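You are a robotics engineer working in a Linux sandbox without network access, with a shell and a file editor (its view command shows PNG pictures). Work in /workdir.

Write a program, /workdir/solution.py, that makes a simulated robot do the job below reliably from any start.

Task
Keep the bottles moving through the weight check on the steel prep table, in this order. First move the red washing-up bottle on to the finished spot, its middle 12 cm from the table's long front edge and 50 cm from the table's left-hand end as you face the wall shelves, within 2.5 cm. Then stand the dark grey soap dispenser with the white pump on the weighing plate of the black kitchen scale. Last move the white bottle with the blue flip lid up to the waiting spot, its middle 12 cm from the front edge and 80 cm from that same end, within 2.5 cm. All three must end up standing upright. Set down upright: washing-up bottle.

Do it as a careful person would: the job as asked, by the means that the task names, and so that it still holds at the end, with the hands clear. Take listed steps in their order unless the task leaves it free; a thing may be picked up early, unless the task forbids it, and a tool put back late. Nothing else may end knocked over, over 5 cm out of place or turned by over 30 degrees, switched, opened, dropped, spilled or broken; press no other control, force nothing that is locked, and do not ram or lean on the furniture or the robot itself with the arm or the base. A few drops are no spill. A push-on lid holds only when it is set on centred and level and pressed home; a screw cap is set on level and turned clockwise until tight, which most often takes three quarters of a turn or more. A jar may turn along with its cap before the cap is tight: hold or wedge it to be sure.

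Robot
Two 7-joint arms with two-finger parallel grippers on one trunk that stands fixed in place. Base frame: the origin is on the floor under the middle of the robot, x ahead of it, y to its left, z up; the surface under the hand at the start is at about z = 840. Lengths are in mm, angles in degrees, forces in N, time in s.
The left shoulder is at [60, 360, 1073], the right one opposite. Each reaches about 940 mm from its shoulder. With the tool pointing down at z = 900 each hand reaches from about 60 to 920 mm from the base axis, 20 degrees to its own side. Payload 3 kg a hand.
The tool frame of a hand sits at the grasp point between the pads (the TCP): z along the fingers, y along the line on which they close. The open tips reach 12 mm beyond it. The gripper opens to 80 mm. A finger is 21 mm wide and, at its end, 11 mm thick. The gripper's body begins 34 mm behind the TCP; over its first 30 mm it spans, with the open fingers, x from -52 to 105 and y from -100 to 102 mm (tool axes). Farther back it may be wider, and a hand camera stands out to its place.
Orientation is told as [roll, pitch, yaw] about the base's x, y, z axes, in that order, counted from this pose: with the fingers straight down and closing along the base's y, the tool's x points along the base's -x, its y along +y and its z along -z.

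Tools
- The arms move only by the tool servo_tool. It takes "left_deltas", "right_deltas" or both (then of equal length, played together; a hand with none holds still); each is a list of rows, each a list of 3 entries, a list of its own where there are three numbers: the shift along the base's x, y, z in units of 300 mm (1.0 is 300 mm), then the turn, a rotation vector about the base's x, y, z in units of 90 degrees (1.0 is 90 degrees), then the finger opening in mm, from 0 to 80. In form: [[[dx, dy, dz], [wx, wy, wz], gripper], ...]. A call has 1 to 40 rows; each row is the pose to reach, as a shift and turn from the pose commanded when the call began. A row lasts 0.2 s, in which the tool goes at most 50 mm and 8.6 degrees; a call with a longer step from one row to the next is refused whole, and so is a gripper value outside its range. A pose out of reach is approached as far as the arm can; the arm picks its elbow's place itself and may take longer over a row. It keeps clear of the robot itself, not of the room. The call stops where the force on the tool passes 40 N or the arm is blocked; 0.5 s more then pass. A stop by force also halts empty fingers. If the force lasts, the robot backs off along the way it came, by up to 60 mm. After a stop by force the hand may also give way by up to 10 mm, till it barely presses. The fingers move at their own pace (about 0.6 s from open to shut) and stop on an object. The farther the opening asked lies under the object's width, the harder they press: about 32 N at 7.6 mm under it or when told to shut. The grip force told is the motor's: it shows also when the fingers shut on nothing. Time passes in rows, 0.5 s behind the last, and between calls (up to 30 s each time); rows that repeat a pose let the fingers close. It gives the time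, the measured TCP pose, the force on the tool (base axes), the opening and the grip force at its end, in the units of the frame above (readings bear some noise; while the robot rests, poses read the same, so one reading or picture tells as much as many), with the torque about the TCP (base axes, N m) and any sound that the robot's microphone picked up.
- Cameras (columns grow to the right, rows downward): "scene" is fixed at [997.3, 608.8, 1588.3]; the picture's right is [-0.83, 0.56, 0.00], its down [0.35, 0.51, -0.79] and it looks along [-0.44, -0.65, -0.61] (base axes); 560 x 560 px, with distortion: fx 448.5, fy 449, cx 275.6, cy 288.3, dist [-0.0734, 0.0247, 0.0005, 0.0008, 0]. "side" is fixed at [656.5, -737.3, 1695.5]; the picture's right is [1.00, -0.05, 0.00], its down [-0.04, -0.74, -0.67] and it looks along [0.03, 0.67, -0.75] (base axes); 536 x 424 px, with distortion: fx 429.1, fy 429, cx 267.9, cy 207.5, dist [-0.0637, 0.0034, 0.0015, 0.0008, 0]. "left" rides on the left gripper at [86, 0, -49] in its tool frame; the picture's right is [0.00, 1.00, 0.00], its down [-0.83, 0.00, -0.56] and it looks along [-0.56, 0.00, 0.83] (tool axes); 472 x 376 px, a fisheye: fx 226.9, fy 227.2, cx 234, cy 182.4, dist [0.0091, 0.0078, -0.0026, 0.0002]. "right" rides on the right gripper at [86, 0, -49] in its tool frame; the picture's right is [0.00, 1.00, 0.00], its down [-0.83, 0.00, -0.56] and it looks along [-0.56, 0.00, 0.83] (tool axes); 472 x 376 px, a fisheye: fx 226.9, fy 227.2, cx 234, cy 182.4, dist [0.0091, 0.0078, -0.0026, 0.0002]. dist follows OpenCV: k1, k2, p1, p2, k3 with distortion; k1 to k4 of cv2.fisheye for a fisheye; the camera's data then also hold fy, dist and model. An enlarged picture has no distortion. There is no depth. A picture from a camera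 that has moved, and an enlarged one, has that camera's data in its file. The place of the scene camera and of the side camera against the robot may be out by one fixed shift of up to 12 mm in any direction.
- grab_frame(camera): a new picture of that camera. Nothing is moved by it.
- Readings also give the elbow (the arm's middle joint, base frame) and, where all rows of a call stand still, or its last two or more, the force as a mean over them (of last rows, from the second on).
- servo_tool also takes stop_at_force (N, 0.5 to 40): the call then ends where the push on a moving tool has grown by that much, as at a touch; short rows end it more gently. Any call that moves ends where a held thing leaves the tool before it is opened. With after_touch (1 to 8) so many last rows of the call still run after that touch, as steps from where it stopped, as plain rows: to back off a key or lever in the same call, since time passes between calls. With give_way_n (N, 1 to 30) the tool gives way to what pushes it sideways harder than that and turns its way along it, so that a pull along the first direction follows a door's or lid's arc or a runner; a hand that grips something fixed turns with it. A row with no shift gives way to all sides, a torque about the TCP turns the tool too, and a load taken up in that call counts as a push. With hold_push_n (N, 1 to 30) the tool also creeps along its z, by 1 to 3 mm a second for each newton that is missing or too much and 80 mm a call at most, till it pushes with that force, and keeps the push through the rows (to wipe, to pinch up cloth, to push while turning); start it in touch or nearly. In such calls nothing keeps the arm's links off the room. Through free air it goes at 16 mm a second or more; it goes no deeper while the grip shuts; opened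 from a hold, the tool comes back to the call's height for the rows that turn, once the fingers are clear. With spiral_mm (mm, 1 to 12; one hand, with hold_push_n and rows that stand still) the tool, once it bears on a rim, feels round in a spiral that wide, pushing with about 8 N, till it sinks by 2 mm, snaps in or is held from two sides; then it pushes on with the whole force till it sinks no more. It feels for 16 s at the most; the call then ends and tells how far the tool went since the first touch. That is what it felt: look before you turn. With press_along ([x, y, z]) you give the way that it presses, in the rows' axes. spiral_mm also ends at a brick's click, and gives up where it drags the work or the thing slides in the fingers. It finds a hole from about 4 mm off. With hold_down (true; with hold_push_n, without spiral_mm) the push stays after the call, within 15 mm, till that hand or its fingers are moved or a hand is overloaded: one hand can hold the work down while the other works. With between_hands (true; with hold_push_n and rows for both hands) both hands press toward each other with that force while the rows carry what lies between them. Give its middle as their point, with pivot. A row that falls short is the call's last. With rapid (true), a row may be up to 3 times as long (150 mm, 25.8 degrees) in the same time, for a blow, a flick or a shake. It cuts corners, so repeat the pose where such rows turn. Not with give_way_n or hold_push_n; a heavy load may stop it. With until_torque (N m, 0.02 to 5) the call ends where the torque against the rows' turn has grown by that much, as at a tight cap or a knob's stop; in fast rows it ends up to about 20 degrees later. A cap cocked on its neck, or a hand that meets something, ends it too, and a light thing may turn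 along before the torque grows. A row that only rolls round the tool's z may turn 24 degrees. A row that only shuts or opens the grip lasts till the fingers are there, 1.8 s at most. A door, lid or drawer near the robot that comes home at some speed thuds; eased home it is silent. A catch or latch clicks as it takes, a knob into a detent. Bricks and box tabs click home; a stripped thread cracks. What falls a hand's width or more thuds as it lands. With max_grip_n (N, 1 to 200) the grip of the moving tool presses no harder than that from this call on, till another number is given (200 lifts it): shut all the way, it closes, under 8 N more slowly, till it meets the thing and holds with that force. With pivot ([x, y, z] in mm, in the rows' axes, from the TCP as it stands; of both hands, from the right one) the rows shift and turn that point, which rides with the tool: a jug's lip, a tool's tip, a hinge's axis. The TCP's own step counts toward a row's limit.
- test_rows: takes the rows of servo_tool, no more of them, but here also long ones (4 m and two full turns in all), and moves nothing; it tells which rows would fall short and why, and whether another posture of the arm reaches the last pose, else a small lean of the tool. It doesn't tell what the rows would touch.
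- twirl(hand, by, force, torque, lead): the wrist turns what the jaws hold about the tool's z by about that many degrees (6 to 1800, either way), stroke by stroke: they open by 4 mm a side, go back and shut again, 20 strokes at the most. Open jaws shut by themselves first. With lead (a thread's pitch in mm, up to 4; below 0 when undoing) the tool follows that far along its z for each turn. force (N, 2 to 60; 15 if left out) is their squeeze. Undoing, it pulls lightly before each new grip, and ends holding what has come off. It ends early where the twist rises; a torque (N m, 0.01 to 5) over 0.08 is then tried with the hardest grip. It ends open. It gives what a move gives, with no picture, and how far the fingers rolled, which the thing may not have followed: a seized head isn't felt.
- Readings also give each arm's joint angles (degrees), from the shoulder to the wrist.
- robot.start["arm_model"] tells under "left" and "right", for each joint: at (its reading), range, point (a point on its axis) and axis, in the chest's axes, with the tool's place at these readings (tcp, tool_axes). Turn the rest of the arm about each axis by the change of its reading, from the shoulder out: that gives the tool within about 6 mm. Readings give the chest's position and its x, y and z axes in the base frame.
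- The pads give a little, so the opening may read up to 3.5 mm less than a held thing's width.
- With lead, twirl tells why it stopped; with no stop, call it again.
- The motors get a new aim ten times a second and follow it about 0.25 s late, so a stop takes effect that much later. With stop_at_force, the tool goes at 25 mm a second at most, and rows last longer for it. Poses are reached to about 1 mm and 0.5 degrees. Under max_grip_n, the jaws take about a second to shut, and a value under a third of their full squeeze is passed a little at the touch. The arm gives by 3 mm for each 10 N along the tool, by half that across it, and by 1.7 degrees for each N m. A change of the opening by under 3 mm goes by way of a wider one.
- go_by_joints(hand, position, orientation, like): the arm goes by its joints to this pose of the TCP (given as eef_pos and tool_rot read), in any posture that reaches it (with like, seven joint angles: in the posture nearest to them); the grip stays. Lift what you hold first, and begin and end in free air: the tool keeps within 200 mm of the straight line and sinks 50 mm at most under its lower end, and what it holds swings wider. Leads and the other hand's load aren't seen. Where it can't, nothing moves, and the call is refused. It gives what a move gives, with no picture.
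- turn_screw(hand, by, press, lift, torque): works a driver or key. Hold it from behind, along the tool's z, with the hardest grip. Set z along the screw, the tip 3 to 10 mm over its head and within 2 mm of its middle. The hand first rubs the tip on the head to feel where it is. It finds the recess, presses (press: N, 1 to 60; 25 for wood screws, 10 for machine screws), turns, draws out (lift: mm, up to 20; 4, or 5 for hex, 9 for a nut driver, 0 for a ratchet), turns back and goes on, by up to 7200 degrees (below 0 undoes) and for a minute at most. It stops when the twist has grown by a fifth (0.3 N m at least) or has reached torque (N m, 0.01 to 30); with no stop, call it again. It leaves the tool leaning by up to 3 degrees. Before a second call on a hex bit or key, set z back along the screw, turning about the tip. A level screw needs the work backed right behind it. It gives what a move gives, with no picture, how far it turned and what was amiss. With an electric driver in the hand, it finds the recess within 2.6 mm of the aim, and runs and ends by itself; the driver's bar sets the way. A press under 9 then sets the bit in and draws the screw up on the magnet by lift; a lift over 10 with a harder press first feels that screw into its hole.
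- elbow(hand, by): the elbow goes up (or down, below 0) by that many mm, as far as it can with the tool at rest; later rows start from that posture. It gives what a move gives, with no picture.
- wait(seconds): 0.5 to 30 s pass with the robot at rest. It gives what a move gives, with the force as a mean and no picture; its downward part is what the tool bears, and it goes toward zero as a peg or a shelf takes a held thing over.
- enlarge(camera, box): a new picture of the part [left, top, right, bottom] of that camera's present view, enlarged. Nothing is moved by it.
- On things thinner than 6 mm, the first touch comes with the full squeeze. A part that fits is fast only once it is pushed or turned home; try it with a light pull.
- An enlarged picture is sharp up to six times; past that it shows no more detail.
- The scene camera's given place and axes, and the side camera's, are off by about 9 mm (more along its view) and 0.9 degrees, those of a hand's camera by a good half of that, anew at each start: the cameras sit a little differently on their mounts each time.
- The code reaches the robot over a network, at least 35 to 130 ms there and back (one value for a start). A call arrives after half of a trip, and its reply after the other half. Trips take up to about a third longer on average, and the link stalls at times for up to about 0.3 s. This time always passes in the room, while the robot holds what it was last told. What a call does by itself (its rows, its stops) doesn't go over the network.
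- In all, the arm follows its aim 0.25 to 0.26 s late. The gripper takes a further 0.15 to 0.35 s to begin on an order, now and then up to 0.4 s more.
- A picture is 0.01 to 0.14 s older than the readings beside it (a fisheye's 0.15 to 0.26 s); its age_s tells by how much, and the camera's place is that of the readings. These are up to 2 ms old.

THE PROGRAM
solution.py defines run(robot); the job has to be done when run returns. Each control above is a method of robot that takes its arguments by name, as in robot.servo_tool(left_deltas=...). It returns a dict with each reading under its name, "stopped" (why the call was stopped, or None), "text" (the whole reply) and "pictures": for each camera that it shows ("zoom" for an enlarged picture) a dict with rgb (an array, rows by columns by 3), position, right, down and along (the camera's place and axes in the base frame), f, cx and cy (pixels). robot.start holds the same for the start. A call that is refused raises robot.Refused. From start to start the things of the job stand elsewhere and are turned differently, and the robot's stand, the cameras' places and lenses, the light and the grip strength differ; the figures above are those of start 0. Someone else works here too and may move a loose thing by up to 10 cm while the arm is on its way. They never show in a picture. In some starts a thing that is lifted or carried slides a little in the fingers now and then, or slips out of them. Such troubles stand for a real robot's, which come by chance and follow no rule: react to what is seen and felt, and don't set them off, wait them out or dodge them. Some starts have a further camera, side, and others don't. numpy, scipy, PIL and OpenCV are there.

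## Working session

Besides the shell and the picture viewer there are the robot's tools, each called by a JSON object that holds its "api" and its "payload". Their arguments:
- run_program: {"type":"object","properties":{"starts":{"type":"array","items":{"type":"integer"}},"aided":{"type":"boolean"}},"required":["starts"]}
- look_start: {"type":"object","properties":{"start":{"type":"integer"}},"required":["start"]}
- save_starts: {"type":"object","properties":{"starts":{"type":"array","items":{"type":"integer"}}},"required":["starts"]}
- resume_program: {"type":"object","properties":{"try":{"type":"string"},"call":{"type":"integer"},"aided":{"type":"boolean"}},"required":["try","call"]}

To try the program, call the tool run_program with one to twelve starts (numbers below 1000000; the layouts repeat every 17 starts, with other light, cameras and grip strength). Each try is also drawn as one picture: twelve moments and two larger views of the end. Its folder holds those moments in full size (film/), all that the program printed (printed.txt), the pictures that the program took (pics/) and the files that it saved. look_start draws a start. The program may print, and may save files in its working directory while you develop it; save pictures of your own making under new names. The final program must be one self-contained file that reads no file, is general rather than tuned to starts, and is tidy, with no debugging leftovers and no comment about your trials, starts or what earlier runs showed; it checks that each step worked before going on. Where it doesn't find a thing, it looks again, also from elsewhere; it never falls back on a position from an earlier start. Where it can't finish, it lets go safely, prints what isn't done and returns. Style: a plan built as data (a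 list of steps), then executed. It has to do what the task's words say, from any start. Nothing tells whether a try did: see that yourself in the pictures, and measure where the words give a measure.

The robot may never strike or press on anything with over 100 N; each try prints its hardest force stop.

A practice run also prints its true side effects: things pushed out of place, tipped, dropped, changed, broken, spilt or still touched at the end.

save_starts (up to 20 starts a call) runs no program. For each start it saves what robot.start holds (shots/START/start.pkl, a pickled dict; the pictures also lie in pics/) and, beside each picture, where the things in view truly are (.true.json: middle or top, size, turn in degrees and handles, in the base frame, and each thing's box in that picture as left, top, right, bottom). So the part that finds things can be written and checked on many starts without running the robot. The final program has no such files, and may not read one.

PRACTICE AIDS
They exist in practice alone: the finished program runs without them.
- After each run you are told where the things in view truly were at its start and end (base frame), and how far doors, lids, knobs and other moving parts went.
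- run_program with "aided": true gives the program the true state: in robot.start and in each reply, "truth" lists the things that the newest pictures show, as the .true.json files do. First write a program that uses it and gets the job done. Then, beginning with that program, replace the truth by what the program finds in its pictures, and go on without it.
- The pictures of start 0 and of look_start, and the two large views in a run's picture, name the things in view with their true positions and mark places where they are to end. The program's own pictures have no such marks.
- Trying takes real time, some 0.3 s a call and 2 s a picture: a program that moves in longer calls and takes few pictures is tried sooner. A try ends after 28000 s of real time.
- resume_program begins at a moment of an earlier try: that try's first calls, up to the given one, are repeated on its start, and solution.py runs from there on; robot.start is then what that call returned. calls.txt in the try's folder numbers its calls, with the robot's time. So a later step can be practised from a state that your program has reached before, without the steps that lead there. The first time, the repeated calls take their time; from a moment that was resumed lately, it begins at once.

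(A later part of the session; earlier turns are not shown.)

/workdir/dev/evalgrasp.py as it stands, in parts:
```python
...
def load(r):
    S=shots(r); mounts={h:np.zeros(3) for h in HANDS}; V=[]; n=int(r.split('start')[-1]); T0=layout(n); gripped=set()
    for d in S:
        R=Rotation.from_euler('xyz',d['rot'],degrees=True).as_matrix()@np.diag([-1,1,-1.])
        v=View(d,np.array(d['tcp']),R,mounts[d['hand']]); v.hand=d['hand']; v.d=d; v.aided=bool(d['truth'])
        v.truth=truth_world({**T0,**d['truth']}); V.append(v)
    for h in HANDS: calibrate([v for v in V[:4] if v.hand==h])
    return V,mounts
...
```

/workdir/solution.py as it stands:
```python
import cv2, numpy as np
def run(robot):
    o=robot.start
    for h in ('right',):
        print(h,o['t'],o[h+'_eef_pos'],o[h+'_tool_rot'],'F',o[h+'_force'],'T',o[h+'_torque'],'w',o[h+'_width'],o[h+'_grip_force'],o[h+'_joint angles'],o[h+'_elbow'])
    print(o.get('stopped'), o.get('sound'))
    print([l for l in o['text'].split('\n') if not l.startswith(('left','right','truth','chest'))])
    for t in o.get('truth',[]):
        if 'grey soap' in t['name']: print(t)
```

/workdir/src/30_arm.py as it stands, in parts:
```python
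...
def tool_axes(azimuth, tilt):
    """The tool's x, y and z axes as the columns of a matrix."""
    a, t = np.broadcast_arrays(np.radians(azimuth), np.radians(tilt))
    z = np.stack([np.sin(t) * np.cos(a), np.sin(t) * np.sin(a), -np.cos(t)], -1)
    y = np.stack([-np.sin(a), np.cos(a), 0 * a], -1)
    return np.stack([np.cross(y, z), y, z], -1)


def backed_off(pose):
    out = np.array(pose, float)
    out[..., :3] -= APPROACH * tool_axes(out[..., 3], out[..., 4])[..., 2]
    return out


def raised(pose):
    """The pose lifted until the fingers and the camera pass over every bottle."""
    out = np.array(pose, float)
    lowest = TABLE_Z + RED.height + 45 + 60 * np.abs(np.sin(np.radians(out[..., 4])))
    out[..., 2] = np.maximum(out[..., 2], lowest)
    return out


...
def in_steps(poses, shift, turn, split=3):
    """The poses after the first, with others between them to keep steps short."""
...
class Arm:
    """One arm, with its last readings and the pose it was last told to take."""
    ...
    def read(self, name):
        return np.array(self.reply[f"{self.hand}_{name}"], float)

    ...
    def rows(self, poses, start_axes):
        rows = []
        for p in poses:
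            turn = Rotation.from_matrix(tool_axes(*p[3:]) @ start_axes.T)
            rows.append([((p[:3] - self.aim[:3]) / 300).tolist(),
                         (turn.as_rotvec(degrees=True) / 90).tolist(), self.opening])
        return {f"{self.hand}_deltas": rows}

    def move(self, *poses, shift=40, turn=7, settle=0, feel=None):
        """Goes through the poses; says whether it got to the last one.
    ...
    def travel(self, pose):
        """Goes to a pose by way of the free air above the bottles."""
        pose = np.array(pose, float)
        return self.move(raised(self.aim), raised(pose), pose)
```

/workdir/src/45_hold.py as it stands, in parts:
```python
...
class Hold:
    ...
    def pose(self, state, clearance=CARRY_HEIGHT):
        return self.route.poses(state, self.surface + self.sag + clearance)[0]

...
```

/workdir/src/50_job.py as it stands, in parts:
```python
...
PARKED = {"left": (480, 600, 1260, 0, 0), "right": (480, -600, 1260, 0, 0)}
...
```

{"api": "resume_program", "payload": {"try": "021_start80", "call": 131}}

```text
start 80: the program ran to its end; ended at 268 s after 0 calls; force stops 0; side effects: soap dispenser tipped; picture: runs/023_start80/film.png
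truly, at the start (base frame, mm): washing-up liquid middle [644.0, 100.0, 952.0], turned 0.0 degrees; front of the prep table top [690.0, -180.0, 840.0], turned 0.0 degrees; grey soap dispenser middle [672.0, -396.0, 912.0], turned -170.0 degrees; kitchen scale pan top [968.0, -190.0, 858.0], turned -90.0 degrees; cream cleaner middle [585.0, -200.0, 943.0], turned 0.0 degrees; cream cleaner flip lid middle [585.0, -200.0, 1050.0], turned to -0.0 degrees (shut 0.0, open 150.0); soap pump middle [674.0, -390.0, 1006.0], slid to -0.0 (shut 0.0, open 13.0); sink plug middle [880.0, 240.0, 858.0], turned 0.0 degrees; scrubbing brush middle [899.0, 47.0, 882.0], turned 80.0 degrees; sponge middle [960.0, 180.0, 856.0]
truly, at the end (base frame, mm): washing-up liquid middle [679.0, 186.0, 952.0], turned 0.0 degrees; front of the prep table top [690.0, -180.0, 840.0], turned 0.0 degrees; grey soap dispenser middle [744.0, -200.0, 867.0], turned 86.0 degrees; kitchen scale pan top [968.0, -190.0, 858.0], turned -90.0 degrees; cream cleaner middle [668.0, -555.0, 943.0], turned 1.0 degrees; soap pump middle [650.0, -197.0, 874.0], slid to -0.0 (shut 0.0, open 13.0); kitchen scale tare button middle [864.0, -245.0, 859.0], slid to -0.0 (shut 0.0, open 2.0); kitchen scale middle [950.0, -190.0, 849.0], turned -90.0 degrees; scrubbing brush middle [899.0, 47.0, 882.0], turned 80.0 degrees; cream cleaner flip lid middle [668.0, -556.0, 1050.0], turned to -0.0 degrees (shut 0.0, open 150.0); tomato middle [920.0, -430.0, 869.0], turned 0.0 degrees; tomato middle [1010.0, -440.0, 870.0], turned 40.0 degrees
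truly, parts that move: cream cleaner flip lid turns from 0 (shut) to 150 (open) degrees: -0 at the start, -0 to -0 on the way, -0 at the end; soap pump slides from 0 (shut) to 13 (open) mm: -0 at the start, -0 to -0 on the way, -0 at the end; kitchen scale tare button slides from 0 (shut) to 2 (open) mm: -0 at the start, -0 to -0 on the way, -0 at the end; spray bottle trigger turns from 0 (shut) to 20 (open) degrees: -0 at the start, -0 to -0 on the way, -0 at the end
right 268.0 [778.4, -194.0, 1153.3] [-0.8, -52.8, 12.8] F [0.0, 0.7, -0.1] T [-0.02, -0.02, -0.02] w 79.8 0.0 [5.6, 32.0, 15.4, 64.1, 160.7, -32.9, -166.5] [292.2, -312.3, 1300.1]
None None
['t: 268.0']
```

```bash
cd /workdir && python3 -c "
import pickle; S=pickle.load(open('shots/0/start.pkl','rb')); 
for h in ('left','right'):
  m=S['arm_model'][h]
  for k,v in m.items(): print(h,k,v)"
```

```text
left at [6.63, 2.67, 3.55, 112.86, -0.18, 64.47, 10.25]
left range [[-164.0, 164.0], [-99.0, 99.0], [-164.0, 164.0], [6.0, 174.0], [-164.0, 164.0], [-33.0, 179.0], [-209.0, 119.0]]
left point [[60.0, 360.0, 0.0], [60.0, 360.0, 0.0], [74.6, 358.3, 315.7], [155.7, 343.7, 311.8], [531.8, 276.0, 220.8], [531.8, 276.0, 220.8], [618.4, 260.3, 113.8]]
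left axis [[0.0, 0.0, -1.0], [0.1155, 0.9933, 0.0], [-0.0463, 0.0054, -0.9989], [0.1766, 0.9843, -0.0029], [-0.888, 0.1606, 0.4309], [0.178, 0.984, 0.0], [-0.0001, 0.0, 1.0]]
left slides [False, False, False, False, False, False, False]
left tcp [618.4, 260.3, 13.8]
left tool_axes [[-1.0, 0.0001, -0.0001], [0.0001, 1.0, 0.0], [0.0001, 0.0, -1.0]]
right at [4.41, -21.06, 4.73, 131.0, 1.79, 70.01, 8.22]
right range [[-164.0, 164.0], [-99.0, 99.0], [-164.0, 164.0], [6.0, 174.0], [-164.0, 164.0], [-33.0, 179.0], [-209.0, 119.0]]
right point [[60.0, -360.0, 0.0], [60.0, -360.0, 0.0], [-53.2, -368.7, 294.9], [22.8, -356.0, 324.4], [407.4, -297.9, 270.6], [407.4, -297.9, 270.6], [494.5, -285.3, 163.6]]
right axis [[0.0, 0.0, 1.0], [-0.077, 0.997, 0.0], [-0.3583, -0.0277, 0.9332], [-0.1535, 0.9877, -0.0296], [0.9301, 0.1343, -0.342], [-0.143, 0.9897, -0.0002], [-0.0001, -0.0003, -1.0]]
right slides [False, False, False, False, False, False, False]
right tcp [494.5, -285.4, 63.6]
right tool_axes [[-1.0, 0.0, 0.0001], [0.0, 1.0, -0.0003], [-0.0001, -0.0003, -1.0]]
```

{"api": "resume_program", "payload": {"try": "021_start80", "call": 84}}

```text
start 80: the program ran to its end; ended at 197 s after 0 calls; force stops 0; side effects: none; picture: runs/024_start80/film.png
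truly, at the start (base frame, mm): washing-up liquid middle [644.0, 100.0, 952.0], turned 0.0 degrees; front of the prep table top [690.0, -180.0, 840.0], turned 0.0 degrees; grey soap dispenser middle [672.0, -396.0, 912.0], turned -170.0 degrees; kitchen scale pan top [968.0, -190.0, 858.0], turned -90.0 degrees; cream cleaner middle [585.0, -200.0, 943.0], turned 0.0 degrees; cream cleaner flip lid middle [585.0, -200.0, 1050.0], turned to -0.0 degrees (shut 0.0, open 150.0); soap pump middle [674.0, -390.0, 1006.0], slid to -0.0 (shut 0.0, open 13.0); sink plug middle [880.0, 240.0, 858.0], turned 0.0 degrees; scrubbing brush middle [899.0, 47.0, 882.0], turned 80.0 degrees; sponge middle [960.0, 180.0, 856.0]
truly, at the end (base frame, mm): washing-up liquid middle [679.0, 186.0, 952.0], turned 0.0 degrees; front of the prep table top [690.0, -180.0, 840.0], turned 0.0 degrees; grey soap dispenser middle [765.0, -291.0, 912.0], turned 130.0 degrees; kitchen scale pan top [968.0, -190.0, 858.0], turned -90.0 degrees; cream cleaner middle [668.0, -555.0, 943.0], turned 1.0 degrees; soap pump middle [771.0, -290.0, 1006.0], slid to -0.0 (shut 0.0, open 13.0); cream cleaner flip lid middle [668.0, -556.0, 1050.0], turned to -0.0 degrees (shut 0.0, open 150.0); kitchen scale tare button middle [864.0, -245.0, 859.0], slid to -0.0 (shut 0.0, open 2.0); tomato middle [920.0, -430.0, 869.0], turned 0.0 degrees; kitchen scale middle [950.0, -190.0, 849.0], turned -90.0 degrees; tomato middle [920.0, -520.0, 869.0], turned 80.0 degrees; tomato middle [1010.0, -440.0, 870.0], turned 40.0 degrees; steel pan middle [970.0, -520.0, 890.0], turned -90.0 degrees
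truly, parts that move: cream cleaner flip lid turns from 0 (shut) to 150 (open) degrees: -0 at the start, -0 to 0.2 on the way, -0 at the end; soap pump slides from 0 (shut) to 13 (open) mm: -0 at the start, -0 to -0 on the way, -0 at the end; kitchen scale tare button slides from 0 (shut) to 2 (open) mm: -0 at the start, -0 to -0 on the way, -0 at the end
right 197.1 [712.4, -301.6, 1157.1] [-0.4, -49.8, 12.4] F [-0.1, 0.6, -0.2] T [-0.01, -0.03, -0.01] w 79.8 0.0 [-7.6, 0.3, 15.6, 125.0, 30.1, 5.7, -32.9] [144.2, -346.3, 1390.1]
None None
['t: 197.1']
```

{"api": "resume_program", "payload": {"try": "021_start80", "call": 90}}

```text
start 80: the program ran to its end; ended at 210 s after 0 calls; force stops 0; side effects: none; picture: runs/025_start80/film.png
truly, at the start (base frame, mm): washing-up liquid middle [644.0, 100.0, 952.0], turned 0.0 degrees; front of the prep table top [690.0, -180.0, 840.0], turned 0.0 degrees; grey soap dispenser middle [672.0, -396.0, 912.0], turned -170.0 degrees; kitchen scale pan top [968.0, -190.0, 858.0], turned -90.0 degrees; cream cleaner middle [585.0, -200.0, 943.0], turned 0.0 degrees; cream cleaner flip lid middle [585.0, -200.0, 1050.0], turned to -0.0 degrees (shut 0.0, open 150.0); soap pump middle [674.0, -390.0, 1006.0], slid to -0.0 (shut 0.0, open 13.0); sink plug middle [880.0, 240.0, 858.0], turned 0.0 degrees; scrubbing brush middle [899.0, 47.0, 882.0], turned 80.0 degrees; sponge middle [960.0, 180.0, 856.0]
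truly, at the end (base frame, mm): washing-up liquid middle [679.0, 186.0, 952.0], turned 0.0 degrees; front of the prep table top [690.0, -180.0, 840.0], turned 0.0 degrees; grey soap dispenser middle [765.0, -291.0, 912.0], turned 130.0 degrees; kitchen scale pan top [968.0, -190.0, 858.0], turned -90.0 degrees; cream cleaner middle [668.0, -555.0, 943.0], turned 1.0 degrees; soap pump middle [771.0, -290.0, 1006.0], slid to -0.0 (shut 0.0, open 13.0); kitchen scale tare button middle [864.0, -245.0, 859.0], slid to -0.0 (shut 0.0, open 2.0); tomato middle [920.0, -430.0, 869.0], turned 0.0 degrees; kitchen scale middle [950.0, -190.0, 849.0], turned -90.0 degrees; cream cleaner flip lid middle [668.0, -556.0, 1050.0], turned to -0.0 degrees (shut 0.0, open 150.0); tomato middle [920.0, -520.0, 869.0], turned 80.0 degrees; tomato middle [1010.0, -440.0, 870.0], turned 40.0 degrees; steel pan middle [970.0, -520.0, 890.0], turned -90.0 degrees; lemon middle [1015.0, -530.0, 872.0], turned 120.0 degrees; lemon middle [920.0, -610.0, 872.0], turned 160.0 degrees; scrubbing brush middle [899.0, 47.0, 882.0], turned 80.0 degrees
truly, parts that move: cream cleaner flip lid turns from 0 (shut) to 150 (open) degrees: -0 at the start, -0 to -0 on the way, -0 at the end; soap pump slides from 0 (shut) to 13 (open) mm: -0 at the start, -0 to -0 on the way, -0 at the end; kitchen scale tare button slides from 0 (shut) to 2 (open) mm: -0 at the start, -0 to -0 on the way, -0 at the end
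right 209.4 [764.1, -291.6, 985.8] [-0.4, -49.8, 12.4] F [-0.2, 0.6, -0.1] T [-0.01, -0.02, -0.01] w 79.8 0.0 [-30.3, 36.8, 52.2, 107.8, 72.3, -21.5, -91.6] [291.2, -417.3, 1297.1]
None None
['t: 209.4']
```

```bash
cd /workdir && cat > dev/probe2.py <<'E'

def show(o):
    print({k:v for k,v in o.items() if k not in ('pictures','truth','text')}); print('TEXT',o['text'][:1500])
def run(robot):
    import time
    arm=Arm(robot,'right'); a=arm.aim.copy(); print(a)
    P=[a,a+[0,0,10,0,0],np.array([790,-215,996,12,50.]),np.array([790,-215,1014,12,50.]),np.array([844,-184,1014,12,50.]),np.array([955,-190,1014,12,50.])]
    P+=[backed_off(P[-1]),raised(backed_off(P[-1])),np.array(PARKED['right'],float)]
    t=time.time(); show(robot.test_rows(**arm.rows(P[1:],tool_axes(*a[3:])))); print(time.time()-t)
    S=in_steps(P[:6],10,4); print(len(S))
    t=time.time(); show(robot.test_rows(**arm.rows(S[:40],tool_axes(*a[3:])))); print(time.time()-t)
    t=time.time(); show(robot.test_rows(**arm.rows(P[1:3],tool_axes(*a[3:])))); print(time.time()-t)
E
cat src/10_head.py src/2*.py src/30_arm.py src/40_plan.py src/45_hold.py src/50_job.py dev/probe2.py > solution.py
```

```text
(no output)
```

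{"api": "resume_program", "payload": {"try": "021_start80", "call": 90}}

```text
start 80: the program ran to its end; ended at 210 s after 3 calls; force stops 0; side effects: none; picture: runs/026_start80/film.png
truly, at the start (base frame, mm): washing-up liquid middle [644.0, 100.0, 952.0], turned 0.0 degrees; front of the prep table top [690.0, -180.0, 840.0], turned 0.0 degrees; grey soap dispenser middle [672.0, -396.0, 912.0], turned -170.0 degrees; kitchen scale pan top [968.0, -190.0, 858.0], turned -90.0 degrees; cream cleaner middle [585.0, -200.0, 943.0], turned 0.0 degrees; cream cleaner flip lid middle [585.0, -200.0, 1050.0], turned to -0.0 degrees (shut 0.0, open 150.0); soap pump middle [674.0, -390.0, 1006.0], slid to -0.0 (shut 0.0, open 13.0); sink plug middle [880.0, 240.0, 858.0], turned 0.0 degrees; scrubbing brush middle [899.0, 47.0, 882.0], turned 80.0 degrees; sponge middle [960.0, 180.0, 856.0]
truly, at the end (base frame, mm): washing-up liquid middle [679.0, 186.0, 952.0], turned 0.0 degrees; front of the prep table top [690.0, -180.0, 840.0], turned 0.0 degrees; grey soap dispenser middle [765.0, -291.0, 912.0], turned 130.0 degrees; kitchen scale pan top [968.0, -190.0, 858.0], turned -90.0 degrees; cream cleaner middle [668.0, -555.0, 943.0], turned 1.0 degrees; soap pump middle [771.0, -290.0, 1006.0], slid to -0.0 (shut 0.0, open 13.0); kitchen scale tare button middle [864.0, -245.0, 859.0], slid to -0.0 (shut 0.0, open 2.0); tomato middle [920.0, -430.0, 869.0], turned 0.0 degrees; kitchen scale middle [950.0, -190.0, 849.0], turned -90.0 degrees; cream cleaner flip lid middle [668.0, -556.0, 1050.0], turned to -0.0 degrees (shut 0.0, open 150.0); tomato middle [920.0, -520.0, 869.0], turned 80.0 degrees; tomato middle [1010.0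, -440.0, 870.0], turned 40.0 degrees; steel pan middle [970.0, -520.0, 890.0], turned -90.0 degrees; lemon middle [1015.0, -530.0, 872.0], turned 120.0 degrees; lemon middle [920.0, -610.0, 872.0], turned 160.0 degrees; scrubbing brush middle [899.0, 47.0, 882.0], turned 80.0 degrees
truly, parts that move: cream cleaner flip lid turns from 0 (shut) to 150 (open) degrees: -0 at the start, -0 to -0 on the way, -0 at the end; soap pump slides from 0 (shut) to 13 (open) mm: -0 at the start, -0 to -0 on the way, -0 at the end; kitchen scale tare button slides from 0 (shut) to 2 (open) mm: -0 at the start, -0 to -0 on the way, -0 at the end
[ 764.1        -291.6         985.8          12.09447952   49.80068836]
{'stopped': None, 'every row is in reach': ''}
TEXT every row is in reach
0.8345615863800049
31
{'stopped': None, 'every row is in reach': ''}
TEXT every row is in reach
0.5768651962280273
{'stopped': None, 'every row is in reach': ''}
TEXT every row is in reach
0.2988133430480957
```

```bash
cd /workdir && python3 - <<'E'
import glob,re,json
legs=[]
for f in sorted(glob.glob('runs/*/log.txt')):
    for l in open(f):
        m=re.match(r"LEG \('soap ', '(\w+)', (\d+), \d+, (\[\[.*\]\])\)",l)
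        if m and int(m[2])>0:
            leg=(m[1],int(m[2]),json.loads(m[3]))
            if not any(o[:2]==leg[:2] and max(abs(a-b) for a,b in zip(o[2][0]+o[2][-1],leg[2][0]+leg[2][-1]))<13 for o in legs): legs.append(leg)
legs.append(('right',50,[[764,-292,12],[794,-202,12],[955,-190,12]]))
legs.sort(key=lambda l:-l[1]); print(len(legs))
json.dump(legs,open('dev/legs.json','w'))
for l in legs: print(l)
E
cat > dev/probe3.py <<'E'

LEGS=__LEGS__
def J(arm): return np.round(arm.read('joint angles')).astype(int).tolist()
def reset(robot,arm):
    r=robot.go_by_joints(hand='right',position=[620,-430,1280],orientation=[0,10,0],like=[0,0,0,100,0,80,0])
    arm.reply=r; arm.aim=arm.pose(); return r
def run(robot):
    arm=Arm(robot,'right'); print(J(arm))
    r=reset(robot,arm); print(r['stopped'],r['t'],arm.aim.round(),J(arm))
    out=open('log.txt','w')
    for hand,tilt,path in LEGS:
        P=[np.array([x,y,985.,a,tilt]) for x,y,a in path]; rec=[]
        def go(*p,**k):
            ok=arm.move(*p,**k); rec.append((ok,J(arm))); return ok
        ok=arm.travel(raised(backed_off(P[0]))); rec.append((ok,J(arm)))
        go(backed_off(P[0]),P[0],shift=5)
        S=in_steps([p+[0,0,20,0,0] for p in P],5,2.5)
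        for k in range(0,len(S),16): 
            if not go(*S[k:k+16],shift=10): break
        go(backed_off(arm.aim),raised(backed_off(arm.aim)),shift=25)
        ok=arm.travel((620,-430,1280,0,-10)); rec.append((ok,J(arm)))
        print(tilt,path[0],path[-1],' '.join('%s%d/%d'%('' if o else '!',j[4],j[5]) for o,j in rec),file=out,flush=True)
        print('#',rec,file=out,flush=True)
        if not ok or abs(J(arm)[4])>60: reset(robot,arm)
E
python3 - <<'E'
s=open('/workdir/dev/probe3.py').read().replace('__LEGS__',open('/workdir/dev/legs.json').read())
import glob
open('/workdir/solution.py','w').write(''.join(open(f).read() for f in sorted(glob.glob('/workdir/src/[0-9]*.py')))+s)
E
```

```text
46
('right', 50, [[716, -113, 10], [911, -128, 10], [958, -142, 10]])
('right', 50, [[752, -67, 4], [797, -112, 4], [955, -140, 4]])
('right', 50, [[731, -206, -17], [836, -176, -17], [911, -176, -17], [957, -191, -17]])
('right', 50, [[748, -68, 17], [778, -113, 17], [959, -143, 17]])
('right', 50, [[764, -292, 12], [794, -202, 12], [955, -190, 12]])
('right', 42, [[613, -150, 58], [838, -120, 43], [913, -135, 43]])
('right', 42, [[626, -132, -6], [911, -132, -6]])
('right', 42, [[718, -291, -28], [718, -186, -28], [793, -126, -28], [913, -141, -28]])
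('right', 42, [[718, -255, -14], [718, -180, -14], [808, -120, -14], [913, -135, -14]])
('right', 42, [[722, -386, -21], [722, -191, -21], [737, -176, -21], [797, -116, -21], [917, -146, -21]])
('right', 42, [[713, -253, 43], [728, -178, 43], [803, -118, 43], [923, -133, 43]])
('right', 42, [[624, -118, 53], [909, -133, 53]])
('right', 42, [[672, -396, 27], [807, -201, 42], [852, -171, 42], [942, -186, 27]])
('right', 42, [[679, -168, -23], [919, -183, -23]])
('right', 42, [[686, -144, 56], [836, -129, 56], [911, -144, 56]])
('right', 42, [[737, -200, -18], [842, -170, -18], [932, -170, -3], [947, -185, -3]])
('right', 42, [[715, -15, 59], [730, -90, 59], [745, -105, 59], [880, -120, 59], [910, -135, 59]])
('right', 42, [[718, -28, 44], [718, -88, 44], [733, -103, 44], [913, -133, 44]])
('right', 42, [[752, -67, 3], [797, -112, 3], [917, -142, 3], [947, -157, 3]])
('right', 42, [[715, -186, -17], [790, -126, -17], [910, -141, -17]])
('right', 42, [[628, -132, -9], [853, -132, -9], [913, -147, -9]])
('right', 42, [[688, -333, -25], [733, -168, -25], [808, -123, -25], [913, -138, -25]])
('right', 42, [[690, -277, 40], [735, -172, 40], [780, -127, 40], [855, -127, 40], [915, -142, 40]])
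('right', 42, [[716, -186, -15], [791, -126, -15], [926, -141, -15]])
('right', 42, [[715, -164, -23], [925, -194, -23]])
('right', 42, [[714, -15, 44], [729, -90, 44], [744, -105, 44], [920, -141, 44]])
('right', 42, [[668, -398, 27], [818, -188, 42], [893, -173, 42], [954, -202, 27]])
('right', 42, [[671, -394, 25], [821, -184, 40], [896, -184, 40], [943, -199, 40]])
('right', 42, [[679, -260, -17], [829, -170, -17], [934, -185, -17], [955, -198, -2]])
('right', 42, [[722, -169, -23], [827, -124, -23], [919, -144, -23]])
('right', 42, [[670, -147, 57], [835, -132, 57], [914, -143, 57]])
('right', 42, [[701, 1, 44], [731, -104, 44], [911, -134, 44], [917, -142, 44]])
('right', 42, [[722, -113, 45], [902, -128, 45], [917, -142, 45]])
('right', 42, [[750, -68, 4], [780, -113, 4], [945, -143, 4]])
('right', 30, [[687, -107, 12], [747, -167, 12], [912, -197, 12]])
('right', 30, [[693, -75, 4], [843, -75, 19], [903, -90, 19]])
('right', 30, [[723, 44, 88], [723, -46, 13], [873, -91, 13], [903, -91, 13]])
('right', 30, [[565, -109, 30], [910, -139, 30]])
('right', 30, [[716, -136, 70], [761, -166, 40], [911, -196, 40]])
('right', 30, [[704, -129, 12], [749, -174, 12], [914, -189, 12]])
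('right', 30, [[722, 42, 89], [902, -108, -1]])
('right', 30, [[593, -27, 98], [773, -117, 38], [910, -146, 38]])
('right', 30, [[631, -177, -35], [841, -132, 10], [914, -148, 10]])
('right', 30, [[702, -134, -9], [852, -134, -9], [912, -149, -9]])
('right', 30, [[684, -31, 7], [759, -61, 7], [901, -90, 7]])
('right', 30, [[722, 41, 89], [737, -64, 29], [902, -94, 29]])
```

{"api": "resume_program", "payload": {"try": "021_start80", "call": 131}}

```text
start 80: the program ran to its end; ended at 1666 s after 365 calls; force stops 0; side effects: soap dispenser tipped; picture: runs/027_start80/film.png
truly, at the start (base frame, mm): washing-up liquid middle [644.0, 100.0, 952.0], turned 0.0 degrees; front of the prep table top [690.0, -180.0, 840.0], turned 0.0 degrees; grey soap dispenser middle [672.0, -396.0, 912.0], turned -170.0 degrees; kitchen scale pan top [968.0, -190.0, 858.0], turned -90.0 degrees; cream cleaner middle [585.0, -200.0, 943.0], turned 0.0 degrees; cream cleaner flip lid middle [585.0, -200.0, 1050.0], turned to -0.0 degrees (shut 0.0, open 150.0); soap pump middle [674.0, -390.0, 1006.0], slid to -0.0 (shut 0.0, open 13.0); sink plug middle [880.0, 240.0, 858.0], turned 0.0 degrees; scrubbing brush middle [899.0, 47.0, 882.0], turned 80.0 degrees; sponge middle [960.0, 180.0, 856.0]
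truly, at the end (base frame, mm): washing-up liquid middle [679.0, 186.0, 952.0], turned 0.0 degrees; front of the prep table top [690.0, -180.0, 840.0], turned 0.0 degrees; grey soap dispenser middle [744.0, -200.0, 867.0], turned 86.0 degrees; kitchen scale pan top [968.0, -190.0, 858.0], turned -90.0 degrees; cream cleaner middle [668.0, -555.0, 943.0], turned 1.0 degrees; cream cleaner flip lid middle [668.0, -556.0, 1050.0], turned to -0.0 degrees (shut 0.0, open 150.0)
truly, parts that move: cream cleaner flip lid turns from 0 (shut) to 150 (open) degrees: -0 at the start, -0 to -0 on the way, -0 at the end; soap pump slides from 0 (shut) to 13 (open) mm: -0 at the start, -0 to -0 on the way, -0 at the end; kitchen scale tare button slides from 0 (shut) to 2 (open) mm: -0 at the start, -0 to -0 on the way, -0 at the end; spray bottle trigger turns from 0 (shut) to 20 (open) degrees: -0 at the start, -0 to -0 on the way, -0 at the end
[6, 32, 15, 64, 161, -33, -166]
None 273.3 [ 620. -430. 1280.   -0.  -10.] [-1, 11, -6, 71, 0, 107, -8]
```

```bash
cd /workdir; grep -v '^#' runs/027_start80/log.txt | cut -c1-260
```

```text
50 [716, -113, 10] [958, -142, 10] -44/9 -104/8 -80/8 -66/14 -53/24 -51/26 -49/30 -13/109
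50 [752, -67, 4] [955, -140, 4] -66/27 -99/29 -93/26 -84/28 -74/33 -70/39 -25/111
50 [731, -206, -17] [957, -191, -17] -61/31 -60/4 -43/11 -14/16 12/29 12/34 12/109
50 [748, -68, 17] [959, -143, 17] -6/6 0/-11 !-27/-10 -8/5 12/108
50 [764, -292, 12] [955, -190, 12] 34/6 109/16 96/13 86/18 79/26 76/29 69/36 27/112
42 [613, -150, 58] [913, -135, 43] 68/56 57/14 38/14 25/16 18/20 14/32 14/41 -2/108
42 [626, -132, -6] [911, -132, -6] -32/26 -83/24 -77/27 -75/32 -72/37 -68/41 -60/49 -18/110
42 [718, -291, -28] [913, -141, -28] 15/28 19/8 20/17 20/25 22/33 23/44 23/46 20/56 14/109
42 [718, -255, -14] [913, -135, -14] -46/28 -46/4 -40/12 -18/16 2/24 16/32 15/42 11/109
42 [722, -386, -21] [917, -146, -21] -46/26 -40/-1 -36/6 -36/12 -30/19 -15/25 6/33 11/38 11/47 11/108
42 [713, -253, 43] [923, -133, 43] 37/33 87/40 84/37 84/41 82/47 80/53 74/61 30/114
42 [624, -118, 53] [909, -133, 53] 72/53 92/39 90/49 91/55 91/60 91/63 86/73 37/117
42 [672, -396, 27] [942, -186, 27] 78/60 98/48 95/50 95/52 95/54 94/54 91/50 85/59 39/118
42 [679, -168, -23] [919, -183, -23] 72/62 81/41 78/44 75/46 71/51 70/51 67/62 40/118
42 [686, -144, 56] [911, -144, 56] 82/70 99/61 98/65 99/67 100/69 94/79 46/121
42 [737, -200, -18] [947, -185, -3] 81/63 90/43 84/46 81/45 81/47 77/56 42/120
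42 [715, -15, 59] [910, -135, 59] 89/71 104/62 102/67 102/70 103/72 104/72 99/82 50/124
42 [718, -28, 44] [913, -133, 44] 102/75 116/64 114/70 115/70 115/69 115/67 109/79 58/129
42 [752, -67, 3] [947, -157, 3] 92/65 97/44 96/46 93/47 90/49 87/59 48/123
42 [715, -186, -17] [910, -141, -17] 81/63 89/41 81/45 77/47 73/50 70/60 41/119
42 [628, -132, -9] [913, -147, -9] 77/61 93/42 90/43 88/45 84/46 81/48 77/58 44/120
42 [688, -333, -25] [913, -138, -25] 81/61 95/42 87/44 78/44 73/47 69/50 65/54 63/65 39/117
42 [690, -277, 40] [915, -142, 40] 80/64 99/54 97/51 98/50 97/53 96/56 89/66 42/119
42 [716, -186, -15] [926, -141, -15] 80/60 91/42 84/45 80/47 75/51 72/61 43/120
42 [715, -164, -23] [925, -194, -23] 74/64 80/42 75/45 72/46 69/50 65/61 39/118
42 [714, -15, 44] [920, -141, 44] 88/59 105/50 104/56 103/59 103/62 102/62 96/72 48/123
42 [668, -398, 27] [954, -202, 27] 90/77 108/66 106/66 107/66 107/65 106/64 103/57 103/55 96/66 51/124
42 [671, -394, 25] [943, -199, 40] 93/80 111/69 110/68 110/67 110/67 110/66 110/64 103/75 55/127
42 [679, -260, -17] [955, -198, -2] 85/64 98/43 90/44 85/47 78/48 82/47 78/56 43/120
42 [722, -169, -23] [919, -144, -23] 74/63 80/42 73/46 69/49 66/53 63/63 38/118
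42 [670, -147, 57] [914, -143, 57] 79/68 97/59 96/63 97/66 98/69 98/69 93/80 45/121
42 [701, 1, 44] [917, -142, 44] 97/68 112/58 110/63 110/66 110/66 110/65 104/77 56/127
42 [722, -113, 45] [917, -142, 45] 104/84 119/74 118/73 118/71 118/69 112/81 63/132
42 [750, -68, 4] [945, -143, 4] -37/27 -55/14 -46/14 -39/22 -32/33 -32/39 -5/107
30 [687, -107, 12] [912, -197, 12] -11/33 -40/19 -33/22 -33/29 -31/39 -30/42 -25/51 -7/108
30 [693, -75, 4] [903, -90, 19] -27/39 -54/29 -48/33 -43/41 -41/49 -38/57 -13/109
30 [723, 44, 88] [903, -91, 13] -16/64 -22/48 -22/26 -32/25 -30/32 -27/41 -26/46 -23/54 -4/108
30 [565, -109, 30] [910, -139, 30] 24/32 3/5 -6/13 -11/18 -12/26 -13/38 -13/45 -10/55 -3/107
30 [716, -136, 70] [911, -196, 40] 23/54 21/36 14/26 10/36 8/48 8/59 -1/108
30 [704, -129, 12] [914, -189, 12] -9/33 -21/15 -14/20 -13/28 -12/40 -10/50 -2/108
30 [722, 42, 89] [902, -108, -1] 12/65 10/48 10/37 5/34 1/46 0/55 2/108
30 [593, -27, 98] [910, -146, 38] 32/65 41/48 42/40 40/33 37/34 35/44 34/51 32/61 7/108
30 [631, -177, -35] [914, -148, 10] -34/56 -40/35 -28/28 -16/26 -10/33 -8/43 -8/52 -1/107
30 [702, -134, -9] [912, -149, -9] -25/41 -40/26 -34/33 -31/40 -27/49 -25/59 -4/108
30 [684, -31, 7] [901, -90, 7] -24/39 -45/26 -40/30 -38/37 -35/48 -31/57 -6/108
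30 [722, 41, 89] [902, -94, 29] -2/64 -7/47 -5/26 -10/24 -9/34 -9/45 -7/54 -2/107
```

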